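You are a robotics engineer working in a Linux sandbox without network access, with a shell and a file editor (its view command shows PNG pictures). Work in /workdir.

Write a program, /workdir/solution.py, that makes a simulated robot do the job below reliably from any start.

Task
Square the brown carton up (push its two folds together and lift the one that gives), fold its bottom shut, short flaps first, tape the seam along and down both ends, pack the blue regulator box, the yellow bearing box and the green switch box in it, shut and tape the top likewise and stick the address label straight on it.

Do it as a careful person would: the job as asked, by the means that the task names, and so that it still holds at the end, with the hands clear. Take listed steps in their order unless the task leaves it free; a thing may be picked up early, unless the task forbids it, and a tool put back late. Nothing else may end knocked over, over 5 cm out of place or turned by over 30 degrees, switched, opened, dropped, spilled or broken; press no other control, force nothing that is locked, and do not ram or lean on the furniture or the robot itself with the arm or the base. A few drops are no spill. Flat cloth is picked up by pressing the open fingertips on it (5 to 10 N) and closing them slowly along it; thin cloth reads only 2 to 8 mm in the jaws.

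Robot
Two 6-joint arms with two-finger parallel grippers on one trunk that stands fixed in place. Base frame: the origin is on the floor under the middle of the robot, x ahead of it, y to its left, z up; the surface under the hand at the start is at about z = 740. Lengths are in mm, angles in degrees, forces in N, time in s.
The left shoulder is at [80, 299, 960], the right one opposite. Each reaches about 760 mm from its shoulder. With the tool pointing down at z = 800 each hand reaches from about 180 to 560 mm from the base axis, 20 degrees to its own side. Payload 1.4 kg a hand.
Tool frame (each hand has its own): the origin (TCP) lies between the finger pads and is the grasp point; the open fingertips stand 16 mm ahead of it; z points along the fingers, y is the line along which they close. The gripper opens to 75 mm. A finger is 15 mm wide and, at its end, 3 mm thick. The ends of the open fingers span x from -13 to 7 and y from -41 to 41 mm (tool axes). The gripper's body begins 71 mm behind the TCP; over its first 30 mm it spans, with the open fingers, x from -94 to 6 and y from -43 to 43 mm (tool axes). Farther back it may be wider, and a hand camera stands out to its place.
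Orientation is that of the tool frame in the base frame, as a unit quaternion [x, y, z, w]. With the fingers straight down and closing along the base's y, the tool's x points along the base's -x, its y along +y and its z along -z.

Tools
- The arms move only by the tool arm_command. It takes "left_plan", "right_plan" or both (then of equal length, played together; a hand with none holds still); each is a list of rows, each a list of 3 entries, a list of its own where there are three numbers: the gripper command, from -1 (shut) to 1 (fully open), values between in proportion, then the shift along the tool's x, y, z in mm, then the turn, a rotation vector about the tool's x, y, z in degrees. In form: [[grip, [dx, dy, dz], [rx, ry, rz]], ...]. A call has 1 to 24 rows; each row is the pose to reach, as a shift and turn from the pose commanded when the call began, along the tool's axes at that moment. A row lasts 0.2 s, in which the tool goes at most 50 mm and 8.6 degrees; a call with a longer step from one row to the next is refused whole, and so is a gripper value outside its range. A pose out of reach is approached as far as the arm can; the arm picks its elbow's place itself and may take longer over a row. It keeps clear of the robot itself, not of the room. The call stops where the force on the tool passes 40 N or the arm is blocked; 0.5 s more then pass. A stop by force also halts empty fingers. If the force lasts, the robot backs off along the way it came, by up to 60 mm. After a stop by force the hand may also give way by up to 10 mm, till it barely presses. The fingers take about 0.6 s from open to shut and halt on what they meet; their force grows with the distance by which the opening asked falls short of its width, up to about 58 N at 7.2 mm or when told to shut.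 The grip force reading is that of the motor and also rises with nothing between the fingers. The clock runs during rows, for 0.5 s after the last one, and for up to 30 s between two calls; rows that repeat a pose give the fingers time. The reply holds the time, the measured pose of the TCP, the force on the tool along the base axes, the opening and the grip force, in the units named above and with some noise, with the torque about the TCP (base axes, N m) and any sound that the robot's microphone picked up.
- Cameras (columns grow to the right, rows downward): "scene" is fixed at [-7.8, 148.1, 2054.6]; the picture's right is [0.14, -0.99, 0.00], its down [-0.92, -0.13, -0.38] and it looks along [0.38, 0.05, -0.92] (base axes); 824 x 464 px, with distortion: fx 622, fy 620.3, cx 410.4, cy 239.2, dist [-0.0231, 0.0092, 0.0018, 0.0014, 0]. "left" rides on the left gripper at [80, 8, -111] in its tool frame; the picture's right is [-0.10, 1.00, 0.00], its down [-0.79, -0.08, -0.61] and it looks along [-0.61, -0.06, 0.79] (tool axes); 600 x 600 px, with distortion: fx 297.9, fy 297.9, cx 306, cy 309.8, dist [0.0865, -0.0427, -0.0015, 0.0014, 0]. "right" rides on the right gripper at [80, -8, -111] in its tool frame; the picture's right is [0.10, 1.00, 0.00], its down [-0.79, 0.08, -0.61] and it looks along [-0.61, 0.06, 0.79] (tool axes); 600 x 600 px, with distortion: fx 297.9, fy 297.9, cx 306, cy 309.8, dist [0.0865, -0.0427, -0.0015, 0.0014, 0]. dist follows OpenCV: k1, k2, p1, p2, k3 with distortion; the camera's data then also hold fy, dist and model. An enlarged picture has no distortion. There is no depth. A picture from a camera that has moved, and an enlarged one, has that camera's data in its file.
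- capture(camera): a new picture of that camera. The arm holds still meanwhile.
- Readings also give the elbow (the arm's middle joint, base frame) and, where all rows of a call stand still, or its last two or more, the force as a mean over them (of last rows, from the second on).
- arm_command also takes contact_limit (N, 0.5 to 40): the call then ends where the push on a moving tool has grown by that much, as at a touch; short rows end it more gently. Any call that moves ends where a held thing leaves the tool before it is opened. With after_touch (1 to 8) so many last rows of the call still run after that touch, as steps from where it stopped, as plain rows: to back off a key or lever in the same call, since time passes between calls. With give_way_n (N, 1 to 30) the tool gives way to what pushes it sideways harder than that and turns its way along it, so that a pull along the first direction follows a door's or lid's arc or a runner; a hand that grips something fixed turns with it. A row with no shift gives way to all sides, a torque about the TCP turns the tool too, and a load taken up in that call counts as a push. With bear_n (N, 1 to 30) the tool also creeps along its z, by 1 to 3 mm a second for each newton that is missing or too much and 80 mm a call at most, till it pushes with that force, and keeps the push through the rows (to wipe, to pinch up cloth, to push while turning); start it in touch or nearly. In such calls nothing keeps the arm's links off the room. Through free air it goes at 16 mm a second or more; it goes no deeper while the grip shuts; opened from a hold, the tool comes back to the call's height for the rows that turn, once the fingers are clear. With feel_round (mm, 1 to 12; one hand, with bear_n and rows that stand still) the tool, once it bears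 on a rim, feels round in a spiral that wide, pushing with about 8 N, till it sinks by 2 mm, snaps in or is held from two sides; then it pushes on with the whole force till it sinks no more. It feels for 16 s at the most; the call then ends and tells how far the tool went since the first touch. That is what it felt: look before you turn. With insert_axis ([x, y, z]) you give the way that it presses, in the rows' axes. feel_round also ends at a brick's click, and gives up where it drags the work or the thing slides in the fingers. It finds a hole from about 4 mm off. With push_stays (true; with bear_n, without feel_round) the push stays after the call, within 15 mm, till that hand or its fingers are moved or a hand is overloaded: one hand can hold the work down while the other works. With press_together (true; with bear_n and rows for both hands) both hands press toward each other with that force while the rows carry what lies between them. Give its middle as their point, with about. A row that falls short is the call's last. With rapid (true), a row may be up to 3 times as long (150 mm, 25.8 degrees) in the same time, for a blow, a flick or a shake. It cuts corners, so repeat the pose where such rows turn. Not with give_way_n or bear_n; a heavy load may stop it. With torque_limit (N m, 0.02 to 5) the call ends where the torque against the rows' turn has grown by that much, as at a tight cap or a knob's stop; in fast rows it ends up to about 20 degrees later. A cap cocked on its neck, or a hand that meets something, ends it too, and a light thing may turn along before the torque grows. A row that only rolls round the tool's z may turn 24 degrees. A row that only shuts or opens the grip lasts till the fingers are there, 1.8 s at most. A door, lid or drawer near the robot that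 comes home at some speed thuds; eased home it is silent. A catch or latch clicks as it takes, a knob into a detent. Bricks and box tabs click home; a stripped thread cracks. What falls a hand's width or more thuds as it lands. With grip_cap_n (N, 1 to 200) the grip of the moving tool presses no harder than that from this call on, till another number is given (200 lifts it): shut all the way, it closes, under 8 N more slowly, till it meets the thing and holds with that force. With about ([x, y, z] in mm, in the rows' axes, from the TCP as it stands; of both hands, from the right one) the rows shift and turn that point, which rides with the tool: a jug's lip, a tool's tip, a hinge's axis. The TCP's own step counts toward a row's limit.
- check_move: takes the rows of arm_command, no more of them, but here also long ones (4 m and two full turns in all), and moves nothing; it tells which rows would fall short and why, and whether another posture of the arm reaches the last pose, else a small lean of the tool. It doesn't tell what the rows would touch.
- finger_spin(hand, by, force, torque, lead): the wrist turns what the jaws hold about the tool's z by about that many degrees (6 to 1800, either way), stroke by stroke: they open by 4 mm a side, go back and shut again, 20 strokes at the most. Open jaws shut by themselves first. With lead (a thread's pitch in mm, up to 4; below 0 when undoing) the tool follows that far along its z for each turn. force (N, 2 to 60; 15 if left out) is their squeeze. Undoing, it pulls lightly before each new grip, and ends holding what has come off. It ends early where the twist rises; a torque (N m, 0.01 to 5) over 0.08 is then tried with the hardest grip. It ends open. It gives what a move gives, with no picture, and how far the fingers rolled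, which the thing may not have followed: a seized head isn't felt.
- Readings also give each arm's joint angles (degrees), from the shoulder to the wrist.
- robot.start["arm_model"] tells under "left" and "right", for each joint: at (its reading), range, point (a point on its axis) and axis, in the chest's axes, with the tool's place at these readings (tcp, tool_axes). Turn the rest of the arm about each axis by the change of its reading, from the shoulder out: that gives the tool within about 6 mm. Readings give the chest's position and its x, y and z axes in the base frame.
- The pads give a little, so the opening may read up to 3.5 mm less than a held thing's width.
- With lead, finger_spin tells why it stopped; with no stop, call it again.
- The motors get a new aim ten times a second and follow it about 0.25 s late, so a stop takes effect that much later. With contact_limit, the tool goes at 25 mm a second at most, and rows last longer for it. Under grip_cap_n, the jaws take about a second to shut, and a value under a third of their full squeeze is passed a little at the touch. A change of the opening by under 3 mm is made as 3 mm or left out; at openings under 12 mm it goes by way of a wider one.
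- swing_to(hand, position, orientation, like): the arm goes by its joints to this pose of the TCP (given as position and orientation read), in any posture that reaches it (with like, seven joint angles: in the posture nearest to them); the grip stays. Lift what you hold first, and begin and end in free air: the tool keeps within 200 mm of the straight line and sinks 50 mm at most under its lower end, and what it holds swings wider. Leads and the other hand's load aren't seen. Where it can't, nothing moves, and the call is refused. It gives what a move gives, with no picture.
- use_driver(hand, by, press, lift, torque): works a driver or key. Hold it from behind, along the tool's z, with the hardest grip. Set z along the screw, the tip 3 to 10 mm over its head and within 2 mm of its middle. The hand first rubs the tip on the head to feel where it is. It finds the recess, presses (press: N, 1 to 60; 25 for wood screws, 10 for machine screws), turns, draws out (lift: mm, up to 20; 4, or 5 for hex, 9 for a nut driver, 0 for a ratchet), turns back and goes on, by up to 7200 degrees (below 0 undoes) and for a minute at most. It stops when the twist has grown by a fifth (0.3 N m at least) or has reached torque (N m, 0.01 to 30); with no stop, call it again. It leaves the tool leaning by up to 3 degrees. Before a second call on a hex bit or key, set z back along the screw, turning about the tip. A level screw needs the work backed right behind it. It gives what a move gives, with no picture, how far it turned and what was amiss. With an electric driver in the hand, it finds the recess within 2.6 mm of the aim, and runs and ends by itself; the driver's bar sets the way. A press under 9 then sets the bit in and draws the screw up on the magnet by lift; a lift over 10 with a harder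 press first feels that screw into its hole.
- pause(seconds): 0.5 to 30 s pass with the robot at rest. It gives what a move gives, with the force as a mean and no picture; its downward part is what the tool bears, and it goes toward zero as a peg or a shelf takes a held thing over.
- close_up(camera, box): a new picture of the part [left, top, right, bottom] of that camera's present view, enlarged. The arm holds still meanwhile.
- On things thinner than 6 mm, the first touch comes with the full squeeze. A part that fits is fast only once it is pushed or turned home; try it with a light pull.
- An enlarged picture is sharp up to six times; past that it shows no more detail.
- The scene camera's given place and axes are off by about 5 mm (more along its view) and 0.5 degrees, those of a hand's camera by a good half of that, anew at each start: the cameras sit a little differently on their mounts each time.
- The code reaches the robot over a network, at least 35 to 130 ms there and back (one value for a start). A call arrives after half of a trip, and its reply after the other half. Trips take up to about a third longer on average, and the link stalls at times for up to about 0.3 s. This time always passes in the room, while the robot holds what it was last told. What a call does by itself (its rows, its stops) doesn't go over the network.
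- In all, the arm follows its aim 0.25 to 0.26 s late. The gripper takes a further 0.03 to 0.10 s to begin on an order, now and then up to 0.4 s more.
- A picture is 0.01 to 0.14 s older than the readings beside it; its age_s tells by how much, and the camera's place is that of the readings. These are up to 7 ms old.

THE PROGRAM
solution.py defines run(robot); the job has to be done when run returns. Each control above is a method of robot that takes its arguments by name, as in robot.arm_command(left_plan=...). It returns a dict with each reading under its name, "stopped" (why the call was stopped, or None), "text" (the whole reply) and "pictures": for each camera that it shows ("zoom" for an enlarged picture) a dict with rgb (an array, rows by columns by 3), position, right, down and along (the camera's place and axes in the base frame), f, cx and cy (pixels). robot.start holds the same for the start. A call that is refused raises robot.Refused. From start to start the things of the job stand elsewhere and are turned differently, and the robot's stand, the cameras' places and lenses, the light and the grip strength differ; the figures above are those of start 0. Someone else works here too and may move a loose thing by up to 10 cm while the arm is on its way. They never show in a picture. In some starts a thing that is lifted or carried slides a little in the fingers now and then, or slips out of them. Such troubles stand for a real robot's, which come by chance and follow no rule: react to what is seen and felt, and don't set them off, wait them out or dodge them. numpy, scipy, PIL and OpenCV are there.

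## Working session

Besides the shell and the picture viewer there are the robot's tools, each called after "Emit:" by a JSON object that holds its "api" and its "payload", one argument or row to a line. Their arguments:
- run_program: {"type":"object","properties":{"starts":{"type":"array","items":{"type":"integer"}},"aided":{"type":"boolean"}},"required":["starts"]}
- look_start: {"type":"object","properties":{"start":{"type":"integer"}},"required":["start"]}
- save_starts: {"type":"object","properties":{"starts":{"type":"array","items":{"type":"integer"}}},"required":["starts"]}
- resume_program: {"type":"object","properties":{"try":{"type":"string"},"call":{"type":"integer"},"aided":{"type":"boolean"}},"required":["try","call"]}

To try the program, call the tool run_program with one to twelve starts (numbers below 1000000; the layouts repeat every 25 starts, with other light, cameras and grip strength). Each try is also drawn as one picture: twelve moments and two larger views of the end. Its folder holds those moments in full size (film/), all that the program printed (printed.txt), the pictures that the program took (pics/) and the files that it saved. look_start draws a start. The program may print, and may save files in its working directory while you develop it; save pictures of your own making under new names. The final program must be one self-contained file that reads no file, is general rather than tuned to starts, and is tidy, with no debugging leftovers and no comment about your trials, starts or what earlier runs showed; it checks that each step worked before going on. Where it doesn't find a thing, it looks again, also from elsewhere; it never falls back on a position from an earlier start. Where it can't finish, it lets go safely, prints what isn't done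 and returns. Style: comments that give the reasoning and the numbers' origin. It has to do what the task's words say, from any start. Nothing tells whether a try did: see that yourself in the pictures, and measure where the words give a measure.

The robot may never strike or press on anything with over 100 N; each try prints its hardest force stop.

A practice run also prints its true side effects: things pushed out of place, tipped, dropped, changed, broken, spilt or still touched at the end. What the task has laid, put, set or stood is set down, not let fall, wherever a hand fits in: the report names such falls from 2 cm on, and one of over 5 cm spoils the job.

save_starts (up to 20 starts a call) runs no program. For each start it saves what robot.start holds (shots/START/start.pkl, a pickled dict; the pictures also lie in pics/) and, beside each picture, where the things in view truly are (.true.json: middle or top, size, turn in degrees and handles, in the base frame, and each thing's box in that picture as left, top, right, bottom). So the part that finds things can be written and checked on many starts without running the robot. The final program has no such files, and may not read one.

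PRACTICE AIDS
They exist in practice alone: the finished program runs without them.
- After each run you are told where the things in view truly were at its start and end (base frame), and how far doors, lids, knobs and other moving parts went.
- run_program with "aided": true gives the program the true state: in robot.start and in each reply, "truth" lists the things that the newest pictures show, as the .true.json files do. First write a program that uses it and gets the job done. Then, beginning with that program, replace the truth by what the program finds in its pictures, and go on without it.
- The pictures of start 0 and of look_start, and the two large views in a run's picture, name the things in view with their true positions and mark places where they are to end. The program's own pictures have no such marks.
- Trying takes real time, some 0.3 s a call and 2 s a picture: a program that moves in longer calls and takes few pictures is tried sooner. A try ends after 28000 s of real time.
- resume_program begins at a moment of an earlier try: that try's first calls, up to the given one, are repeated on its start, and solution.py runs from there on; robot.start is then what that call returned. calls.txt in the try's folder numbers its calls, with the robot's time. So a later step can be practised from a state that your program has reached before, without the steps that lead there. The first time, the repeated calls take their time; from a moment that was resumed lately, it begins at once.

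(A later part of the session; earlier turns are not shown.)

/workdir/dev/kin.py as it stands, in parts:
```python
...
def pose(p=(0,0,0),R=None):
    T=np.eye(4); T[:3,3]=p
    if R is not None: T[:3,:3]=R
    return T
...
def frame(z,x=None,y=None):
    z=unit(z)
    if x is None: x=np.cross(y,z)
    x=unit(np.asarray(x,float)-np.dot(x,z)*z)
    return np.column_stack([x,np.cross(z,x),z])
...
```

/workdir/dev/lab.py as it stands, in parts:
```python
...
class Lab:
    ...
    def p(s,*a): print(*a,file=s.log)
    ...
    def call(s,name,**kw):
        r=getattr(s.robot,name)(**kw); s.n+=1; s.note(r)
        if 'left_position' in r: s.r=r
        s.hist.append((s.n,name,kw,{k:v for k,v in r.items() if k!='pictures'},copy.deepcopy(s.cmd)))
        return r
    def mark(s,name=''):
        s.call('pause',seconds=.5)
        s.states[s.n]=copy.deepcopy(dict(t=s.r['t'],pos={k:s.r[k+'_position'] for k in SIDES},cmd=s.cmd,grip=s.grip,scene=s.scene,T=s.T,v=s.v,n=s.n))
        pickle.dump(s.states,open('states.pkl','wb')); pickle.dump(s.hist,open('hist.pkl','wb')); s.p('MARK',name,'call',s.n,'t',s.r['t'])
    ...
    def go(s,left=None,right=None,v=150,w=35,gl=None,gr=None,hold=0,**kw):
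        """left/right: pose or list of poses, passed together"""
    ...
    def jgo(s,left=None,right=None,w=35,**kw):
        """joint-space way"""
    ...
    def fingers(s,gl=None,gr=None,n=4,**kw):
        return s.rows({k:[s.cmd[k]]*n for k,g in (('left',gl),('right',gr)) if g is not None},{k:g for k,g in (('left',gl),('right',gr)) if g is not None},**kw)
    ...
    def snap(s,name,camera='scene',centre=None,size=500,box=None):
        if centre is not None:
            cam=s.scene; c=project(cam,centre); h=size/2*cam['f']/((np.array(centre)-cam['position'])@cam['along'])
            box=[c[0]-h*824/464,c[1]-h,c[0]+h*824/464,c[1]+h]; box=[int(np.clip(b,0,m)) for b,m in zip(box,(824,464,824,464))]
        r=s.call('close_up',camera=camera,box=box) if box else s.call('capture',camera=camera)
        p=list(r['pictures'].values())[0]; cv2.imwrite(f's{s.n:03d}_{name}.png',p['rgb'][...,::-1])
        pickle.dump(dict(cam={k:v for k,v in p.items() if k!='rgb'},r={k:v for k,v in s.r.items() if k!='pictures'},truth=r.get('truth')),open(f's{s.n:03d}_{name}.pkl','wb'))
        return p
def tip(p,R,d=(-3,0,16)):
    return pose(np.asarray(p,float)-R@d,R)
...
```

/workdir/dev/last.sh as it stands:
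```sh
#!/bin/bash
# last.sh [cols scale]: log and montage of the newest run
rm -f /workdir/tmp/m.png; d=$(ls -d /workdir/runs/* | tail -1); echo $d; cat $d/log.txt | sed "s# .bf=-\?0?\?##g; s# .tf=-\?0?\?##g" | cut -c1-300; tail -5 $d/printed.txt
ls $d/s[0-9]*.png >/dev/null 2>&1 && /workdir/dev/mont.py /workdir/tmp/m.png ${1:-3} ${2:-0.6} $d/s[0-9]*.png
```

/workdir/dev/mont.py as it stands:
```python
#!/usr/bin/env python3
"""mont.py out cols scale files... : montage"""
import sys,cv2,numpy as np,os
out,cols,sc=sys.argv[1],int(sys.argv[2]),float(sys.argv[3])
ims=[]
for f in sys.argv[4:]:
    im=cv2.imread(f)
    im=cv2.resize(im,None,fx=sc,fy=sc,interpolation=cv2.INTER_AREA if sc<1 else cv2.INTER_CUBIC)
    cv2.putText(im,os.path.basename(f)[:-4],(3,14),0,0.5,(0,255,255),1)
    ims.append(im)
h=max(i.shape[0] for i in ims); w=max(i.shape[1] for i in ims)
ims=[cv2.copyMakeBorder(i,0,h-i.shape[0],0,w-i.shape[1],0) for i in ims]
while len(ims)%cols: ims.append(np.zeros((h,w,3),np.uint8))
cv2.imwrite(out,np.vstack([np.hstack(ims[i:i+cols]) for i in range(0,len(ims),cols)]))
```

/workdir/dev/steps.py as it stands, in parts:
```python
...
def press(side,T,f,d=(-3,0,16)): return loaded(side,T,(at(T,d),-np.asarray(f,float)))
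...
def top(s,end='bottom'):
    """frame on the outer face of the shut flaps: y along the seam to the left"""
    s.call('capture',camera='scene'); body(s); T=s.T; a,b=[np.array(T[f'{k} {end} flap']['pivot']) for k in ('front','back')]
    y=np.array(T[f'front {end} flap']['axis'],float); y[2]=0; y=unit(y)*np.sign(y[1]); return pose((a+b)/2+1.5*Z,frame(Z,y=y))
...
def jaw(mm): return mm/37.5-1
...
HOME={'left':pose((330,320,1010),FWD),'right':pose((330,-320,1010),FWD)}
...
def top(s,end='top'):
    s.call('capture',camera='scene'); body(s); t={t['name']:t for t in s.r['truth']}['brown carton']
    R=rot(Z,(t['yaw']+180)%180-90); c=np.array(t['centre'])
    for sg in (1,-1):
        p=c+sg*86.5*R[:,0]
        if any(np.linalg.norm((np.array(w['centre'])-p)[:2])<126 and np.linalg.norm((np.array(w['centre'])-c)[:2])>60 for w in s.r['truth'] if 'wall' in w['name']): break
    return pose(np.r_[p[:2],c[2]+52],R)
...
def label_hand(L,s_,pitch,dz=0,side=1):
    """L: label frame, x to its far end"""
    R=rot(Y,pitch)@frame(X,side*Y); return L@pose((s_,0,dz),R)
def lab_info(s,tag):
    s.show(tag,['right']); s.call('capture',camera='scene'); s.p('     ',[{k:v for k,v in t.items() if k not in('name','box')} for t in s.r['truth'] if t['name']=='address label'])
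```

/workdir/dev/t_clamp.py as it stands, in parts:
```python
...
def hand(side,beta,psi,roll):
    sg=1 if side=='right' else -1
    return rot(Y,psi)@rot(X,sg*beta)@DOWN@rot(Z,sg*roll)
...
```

```bash
cd /workdir; dev/last.sh 5 0.55 | sed 's/ .bf=[0-9?-]*//g; s/ .w=[0-9]*//g' | cut -c1-250 | tail -80
```

```text
/workdir/runs/066_start0
resumed from /workdir/runs/065_start0/states.pkl 516
     body  brown c[320.0, 186.0, 792.0]90/91.0 btf=90 ftf=90 ltf=90 rtf=91
523 at: r p[632.4 -59.1 827.8] e[-0.6  0.9  7.8] r[ 0.6 -0.8 -0.3] F[-3.8 -0.5  4. ] o30.1
524 shut: r p[634.4 -57.9 831.9] e[ 1.4  2.1 11.9] r[ 0.5 -1.4  0.2] F[-2.  -0.2  1.8] o0.3
      [{'centre': [692.0, -59.0, 820.0], 'size': [76.0, 114.0, 0.0], 'yaw': -90.0, 'tilt': 2, 'foot_top_z': [815.0, 824.0]}]
528 33: r p[599.8 -61.2 817.7] e[-0.2 -1.2 -5.3] r[-0.3  0.  -0. ] F[ 4.4  0.6 -4.6] o0.3
      [{'centre': [650.0, -66.0, 825.0], 'size': [76.0, 114.0, 0.0], 'yaw': -91.0, 'tilt': 43, 'foot_top_z': [799.0, 850.0]}]
531 73: r p[560.2 -62.4 821.3] e[ 0.2 -2.4 -8.7] r[-0.7  0.8  0. ] F[ 2.6  0.8 -2.1] o0.3
      [{'centre': [619.0, -67.0, 812.0], 'size': [76.0, 114.0, 0.0], 'yaw': -91.0, 'tilt': 9, 'foot_top_z': [802.0, 821.0]}]
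534 113: r p[520.  -61.1 831.3] e[ 0.  -1.1 -8.7] r[-0.9  0.9 -0. ] F[ 2.1 -0.2 -1.5] o0.3
      [{'centre': [574.0, -64.0, 798.0], 'size': [76.0, 114.0, 0.0], 'yaw': -91.0, 'tilt': 31, 'foot_top_z': [773.0, 823.0]}]
538 up: r p[502.2 -59.8 902.8] e[ 2.2  0.2 -2.2] r[-0.3 -0.1  0.1] F[ 3.2  1.2 -4.4] o0.3
      [{'centre': [557.0, -63.0, 871.0], 'size': [76.0, 114.0, 0.0], 'yaw': -91.0, 'tilt': 28, 'foot_top_z': [848.0, 895.0]}]
MARK peeled call 541 t 850.5
```

View /workdir/tmp/m.png

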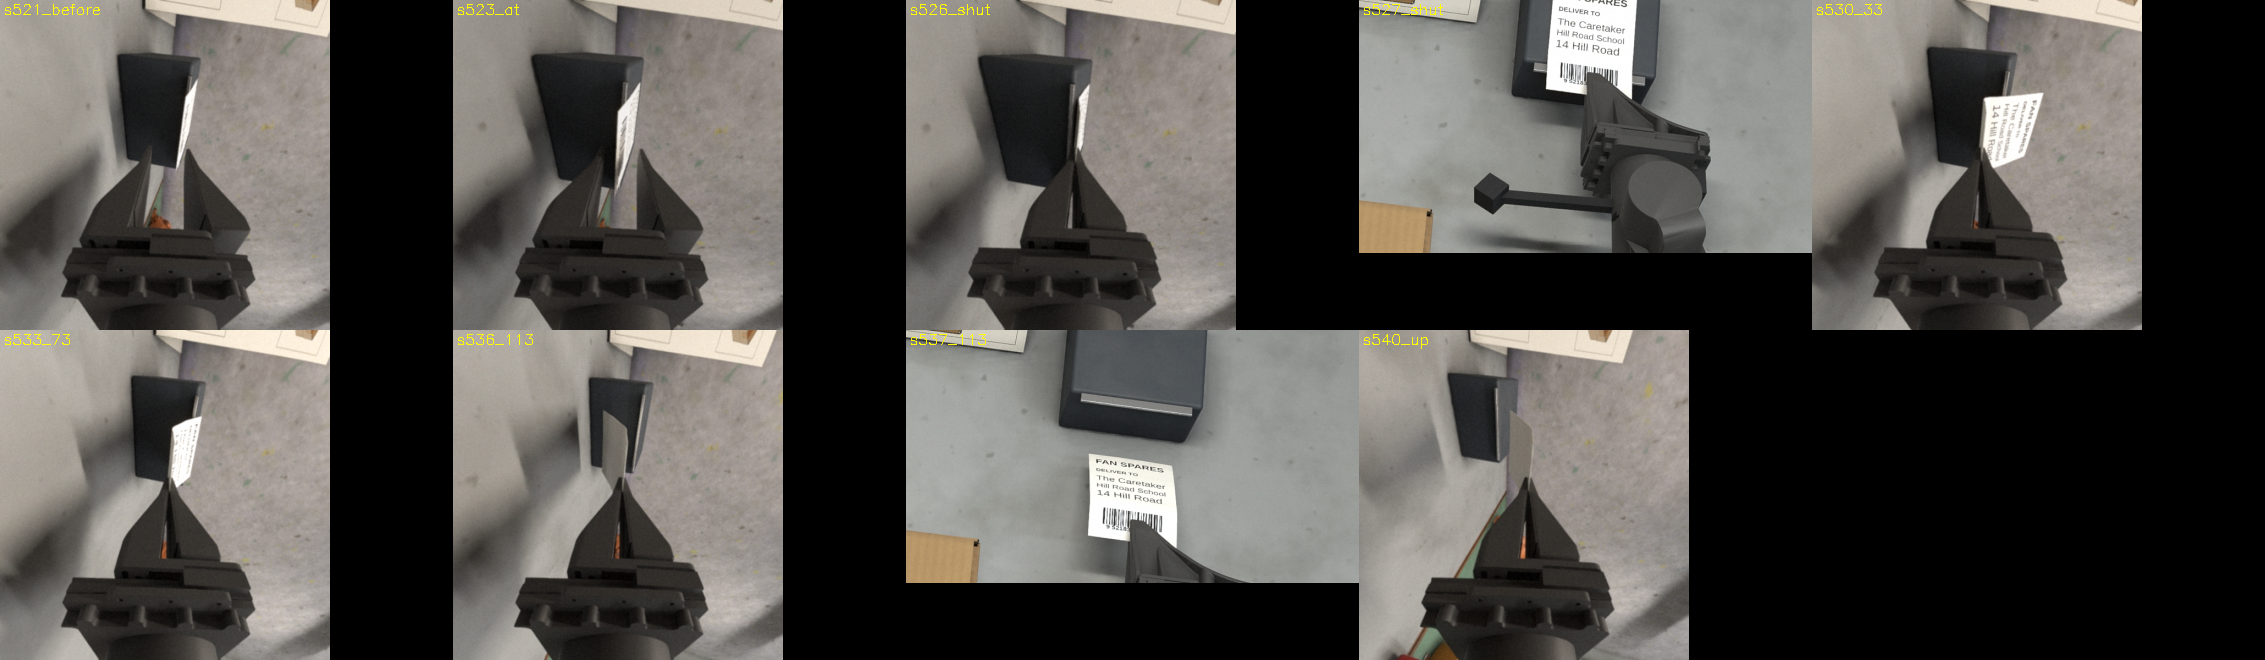

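```bash
cd /workdir
cat > solution.py <<'E'
import sys; sys.path.insert(0,'/workdir/dev')
from steps import *
def run(robot):
    s=Lab(robot); S=top(s); L=S@pose((-43,0,0),rot(Z,90))
    h=lambda *a:label_hand(L,*a,side=1); c=L[:3,3]
    def see(tag):
        lab_info(s,tag); s.snap(tag,'right')
    s.p(ik('right',h(-57,25,10)))
    s.jgo(right=h(-35,25,110)); s.call('pause',seconds=1); see('over')
    s.go(right=h(-35,25,75),v=30); see('75')
    s.go(right=h(-46,25,50),v=30); see('50')
    s.go(right=h(-54,25,28),v=30); see('28')
    s.go(right=h(-57,25,12),v=30); see('12'); s.snap('laid',centre=c,size=220)
    def P(u,z,f=0): return press('left',tip(at(L,(u,0,z)),S[:3,:3]@rot(X,-25)@frame(-Z,Y),(-3,0,16)),-f*Z)
    s.jgo(left=P(35,60),gl=jaw(45)); s.go(left=[P(35,10),P(35,0),P(35,0,8)],v=50); see('pressed')
    s.fingers(gr=jaw(12)); see('open')
    s.go(right=[h(-85,25,16),h(-110,25,40)],v=30); see('back')
    s.go(right=h(-200,25,90)); s.go(left=[P(35,0),P(35,40)]); s.snap('free',centre=c,size=220); lab_info(s,'free')
    for u in (0,-40): s.go(left=[P(u,25),P(u,5),P(u,0),P(u,0,8),P(u,0),P(u,25)],v=50); lab_info(s,f'{u}')
    s.jgo(**HOME); s.snap('done',centre=c,size=220); lab_info(s,'done')
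    s.mark('stuck')
E
```

```text
(no output)
```

Emit:
{"api": "resume_program", "payload": {
  "try": "066_start0",
  "call": 541,
  "aided": true
}}

```text
start 0: the program ran to its end; ended at 890 s after 40 calls; force stops 0; side effects: none; picture: runs/067_start0/film.png
truly, at the start (base frame, mm): blue regulator box middle [582.0, 418.0, 760.0], turned 102.0 degrees; brown carton inside top [410.0, 175.0, 828.0], turned -90.0 degrees; yellow bearing box middle [358.0, 490.0, 755.0], turned -133.0 degrees; green switch box middle [677.0, 339.0, 757.0], turned 87.0 degrees; address label middle [690.0, -60.0, 815.0], turned -90.0 degrees; brown carton back bottom flap middle [361.0, 5.0, 752.0], turned to 0.0 degrees (shut 90.0, open 0.0); brown carton back wall middle [455.0, 5.0, 752.0], turned to 178.0 degrees (shut 90.0, open 0.0); brown carton left bottom flap middle [365.0, 210.0, 749.0], turned to 0.0 degrees (shut 90.0, open 0.0); brown carton front bottom flap middle [361.0, 175.0, 742.0], turned to 0.0 degrees (shut 90.0, open 0.0); brown carton left wall middle [455.0, 210.0, 749.0], turned to 2.0 degrees (shut 90.0, open 0.0); brown carton back top flap middle [549.0, 5.0, 752.0], turned to 0.0 degrees (shut 90.0, open 0.0); red tape gun middle [499.0, -246.0, 769.0], turned 10.0 degrees; brown carton left top flap middle [545.0, 210.0, 749.0], turned to 0.0 degrees (shut 90.0, open 0.0); brown carton front top flap middle [549.0, 175.0, 742.0], turned to 0.0 degrees (shut 90.0, open 0.0)
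truly, at the end (base frame, mm): brown carton middle [321.0, 186.0, 792.0], turned 91.0 degrees; address label middle [368.0, 167.0, 845.0], turned 0.0 degrees; brown carton right top flap middle [406.0, 266.0, 839.0], turned to 90.7 degrees (shut 90.0, open 0.0); brown carton front top flap middle [364.0, 186.0, 843.0], turned to 90.2 degrees (shut 90.0, open 0.0); brown carton right wall middle [405.0, 309.0, 792.0], turned to 89.7 degrees (shut 90.0, open 0.0); brown carton back top flap middle [451.0, 189.0, 843.0], turned to 90.1 degrees (shut 90.0, open 0.0); brown carton left top flap middle [409.0, 109.0, 839.0], turned to 89.9 degrees (shut 90.0, open 0.0); brown carton back wall middle [494.0, 190.0, 793.0], turned to 90.3 degrees (shut 90.0, open 0.0); red tape gun middle [429.0, -461.0, 769.0], turned -94.0 degrees; brown carton left wall middle [410.0, 66.0, 792.0], turned to 89.7 degrees (shut 90.0, open 0.0); brown carton left bottom flap middle [409.0, 109.0, 746.0], turned to 89.7 degrees (shut 90.0, open 0.0)
truly, parts that move: brown carton back bottom flap turns from 90 (shut) to 0 (open) degrees: 0 at the start, 0 to 0 on the way, 0 at the end; brown carton back wall turns from 90 (shut) to 0 (open) degrees: 178 at the start, 90.3 to 178 on the way, 90.3 at the end; brown carton left bottom flap turns from 90 (shut) to 0 (open) degrees: 0 at the start, 0 to 89.7 on the way, 89.7 at the end; brown carton front bottom flap turns from 90 (shut) to 0 (open) degrees: 0 at the start, 0 to 0 on the way, 0 at the end; brown carton left wall turns from 90 (shut) to 0 (open) degrees: 2 at the start, 2 to 89.7 on the way, 89.7 at the end; brown carton back top flap turns from 90 (shut) to 0 (open) degrees: 0 at the start, 0 to 90.3 on the way, 90.1 at the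 end; brown carton left top flap turns from 90 (shut) to 0 (open) degrees: 0 at the start, 0 to 90 on the way, 89.9 at the end; brown carton front top flap turns from 90 (shut) to 0 (open) degrees: 0 at the start, 0 to 90.2 on the way, 90.2 at the end
```

```bash
cd /workdir; dev/last.sh 4 0.55 | sed 's/ .bf=[0-9?-]*//g; s/ .w=[0-9]*//g' | cut -c1-250 | tail -80
```

```text
/workdir/runs/067_start0
resumed from /workdir/runs/066_start0/states.pkl 541
     body  brown c[320.0, 186.0, 792.0]90/91.0 btf=90 ftf=90 ltf=90 rtf=91
[ 38.6  45.8 102.  -20.3  44.1  61.2]
544 over: r p[365.8 150.1 956.2] e[ 1.7 -1.7  2.2] r[-0.  -0.1 -0.5] F[-3.7 -3.4 -0.1] o0.3
      [{'centre': [368.0, 178.0, 923.0], 'size': [76.0, 114.0, 0.0], 'yaw': -1.0, 'tilt': 40, 'foot_top_z': [887.0, 959.0]}]
547 75: r p[367.9 151.6 925.9] e[ 3.8 -0.2  6.9] r[ 0.1 -0.3 -0.5] F[ 0.5 -0.4  2.4] o0.3
      [{'centre': [370.0, 179.0, 893.0], 'size': [76.0, 114.0, 0.0], 'yaw': -1.0, 'tilt': 40, 'foot_top_z': [857.0, 929.0]}]
550 50: r p[364.9 142.7 901.4] e[0.6 1.9 7.4] r[-0.  -0.2 -0.2] F[-0.2  1.   1.1] o0.3
      [{'centre': [365.0, 176.0, 875.0], 'size': [76.0, 114.0, 0.0], 'yaw': -1.0, 'tilt': 32, 'foot_top_z': [845.0, 905.0]}]
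553 28: r p[365.6 135.3 877.9] e[1.2 2.5 5.9] r[-0.  -0.2 -0.2] F[0.7 0.6 2.4] o0.3
      [{'centre': [367.0, 173.0, 863.0], 'size': [76.0, 114.0, 0.0], 'yaw': -1.0, 'tilt': 18, 'foot_top_z': [845.0, 882.0]}]
556 12: r p[366.3 131.8 862.4] e[1.8 2.  6.4] r[ 0.1 -0.2 -0.2] F[0.7 0.4 1.7] o0.3
      [{'centre': [368.0, 171.0, 856.0], 'size': [76.0, 114.0, 0.0], 'yaw': -1.0, 'tilt': 5, 'foot_top_z': [845.0, 867.0]}]
561 pressed: r p[366.9 131.4 861.6] e[2.4 1.6 5.6] r[ 0.1 -0.8 -0.2] F[0.  0.3 2.1] o0.3
      [{'centre': [369.0, 170.0, 855.0], 'size': [76.0, 114.0, 0.0], 'yaw': -1.0, 'tilt': 4, 'foot_top_z': [845.0, 865.0]}]
564 open: r p[367.  131.7 862.3] e[2.5 1.9 6.3] r[ 0.4 -0.8 -0.2] F[0.3 0.3 1.8] o12.1
      [{'centre': [368.0, 168.0, 852.0], 'size': [76.0, 114.0, 0.0], 'yaw': 0.0, 'tilt': 1, 'foot_top_z': [845.0, 859.0]}]
567 back: r p[367.3  78.7 879.7] e[ 1.9  1.9 -4.3] r[-0.3  0.3 -0.4] F[ 2.5  2.5 -1.4] o12.1
      [{'centre': [368.0, 167.0, 845.0], 'size': [76.0, 114.0, 0.0], 'yaw': 0.0, 'tilt': 1, 'foot_top_z': [845.0, 846.0]}]
572 free: r p[368.7 -12.4 930.3] e[ 1.7  0.8 -3.7] r[-0.5  0.5 -0.4] F[ 2.4  1.4 -1.1] o12.1
      [{'centre': [368.0, 167.0, 845.0], 'size': [76.0, 114.0, 0.0], 'yaw': 0.0, 'tilt': 1, 'foot_top_z': [845.0, 846.0]}]
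574 0: r p[368.7 -12.4 930.4] e[ 1.7  0.8 -3.6] r[-0.5  0.5 -0.4] F[ 1.6  1.6 -1.5] o12.1
      [{'centre': [368.0, 167.0, 845.0], 'size': [76.0, 114.0, 0.0], 'yaw': 0.0, 'tilt': 0, 'foot_top_z': [845.0, 845.0]}]
576 -40: r p[368.7 -12.5 930.5] e[ 1.7  0.7 -3.5] r[-0.5  0.5 -0.4] F[ 1.9 -0.1 -1.9] o12.1
      [{'centre': [368.0, 167.0, 845.0], 'size': [76.0, 114.0, 0.0], 'yaw': 0.0, 'tilt': 0, 'foot_top_z': [845.0, 845.0]}]
579 done: r p[ 329.7 -318.6 1005.9] e[-0.3  1.4 -4.1] r[0.3 0.7 0.2] F[ 2.4 -0.1 -0.9] o12.1
      [{'centre': [368.0, 167.0, 845.0], 'size': [76.0, 114.0, 0.0], 'yaw': 0.0, 'tilt': 0, 'foot_top_z': [845.0, 845.0]}]
MARK stuck call 581 t 889.5
```

View /workdir/tmp/m.png

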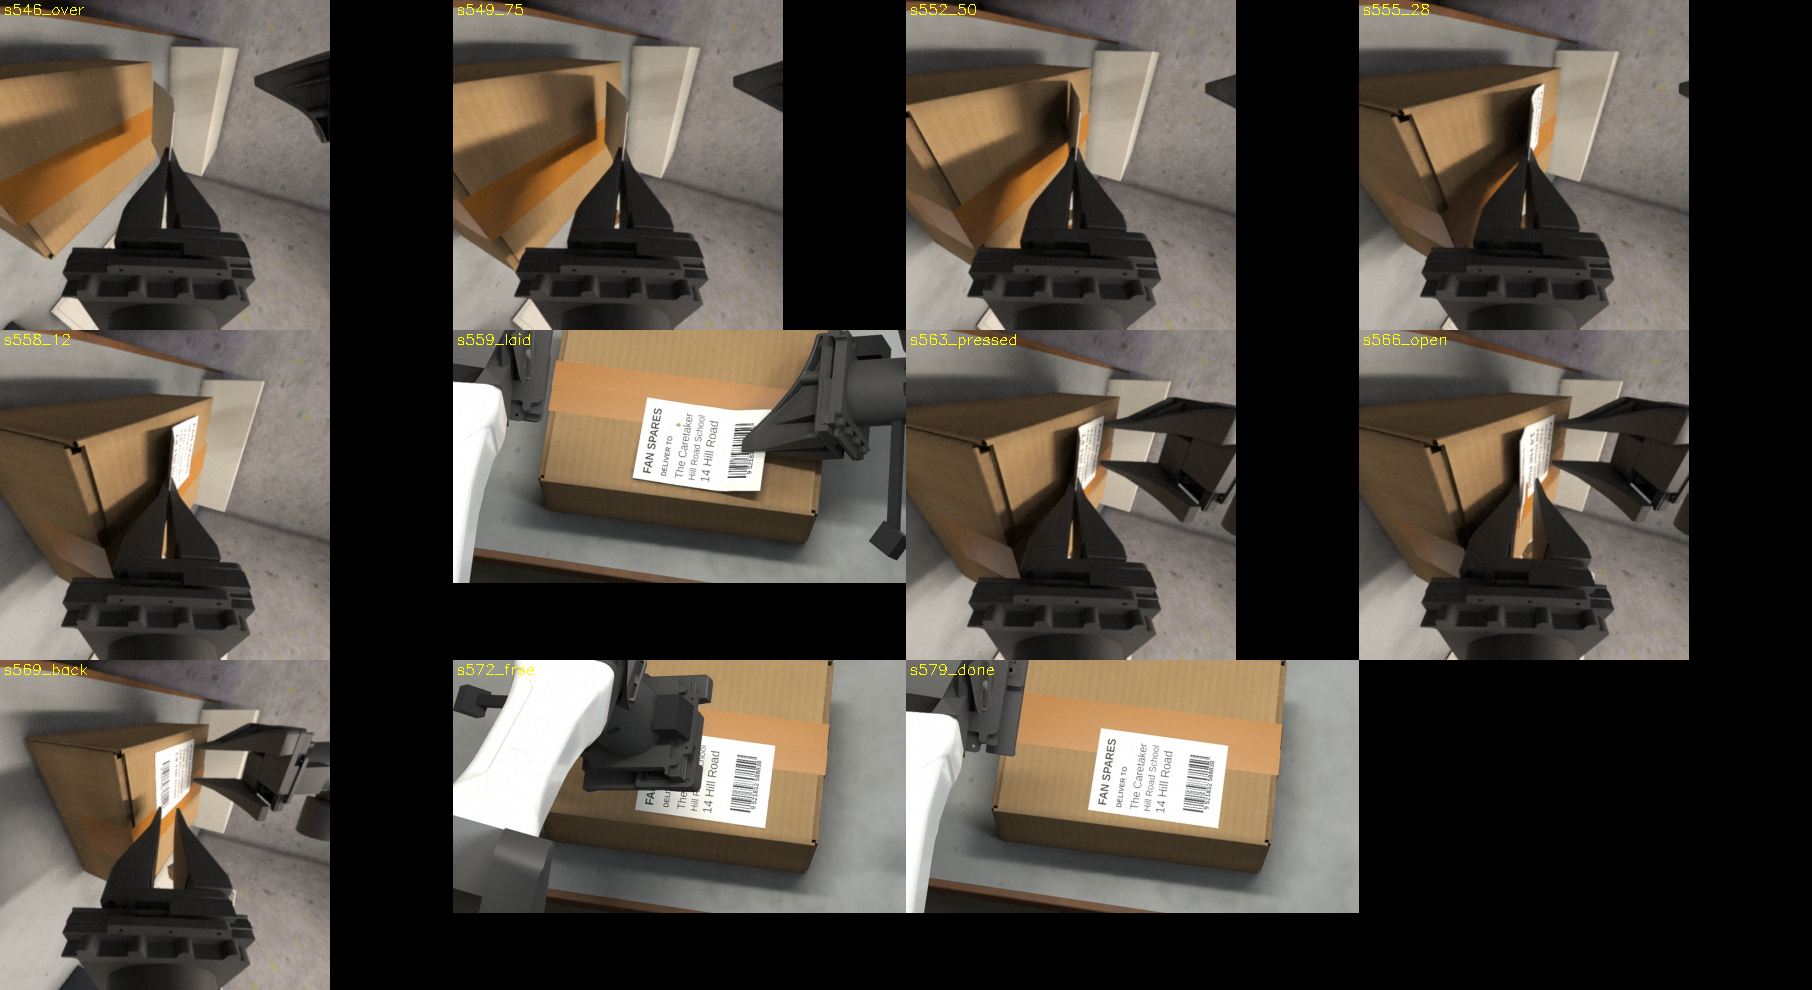

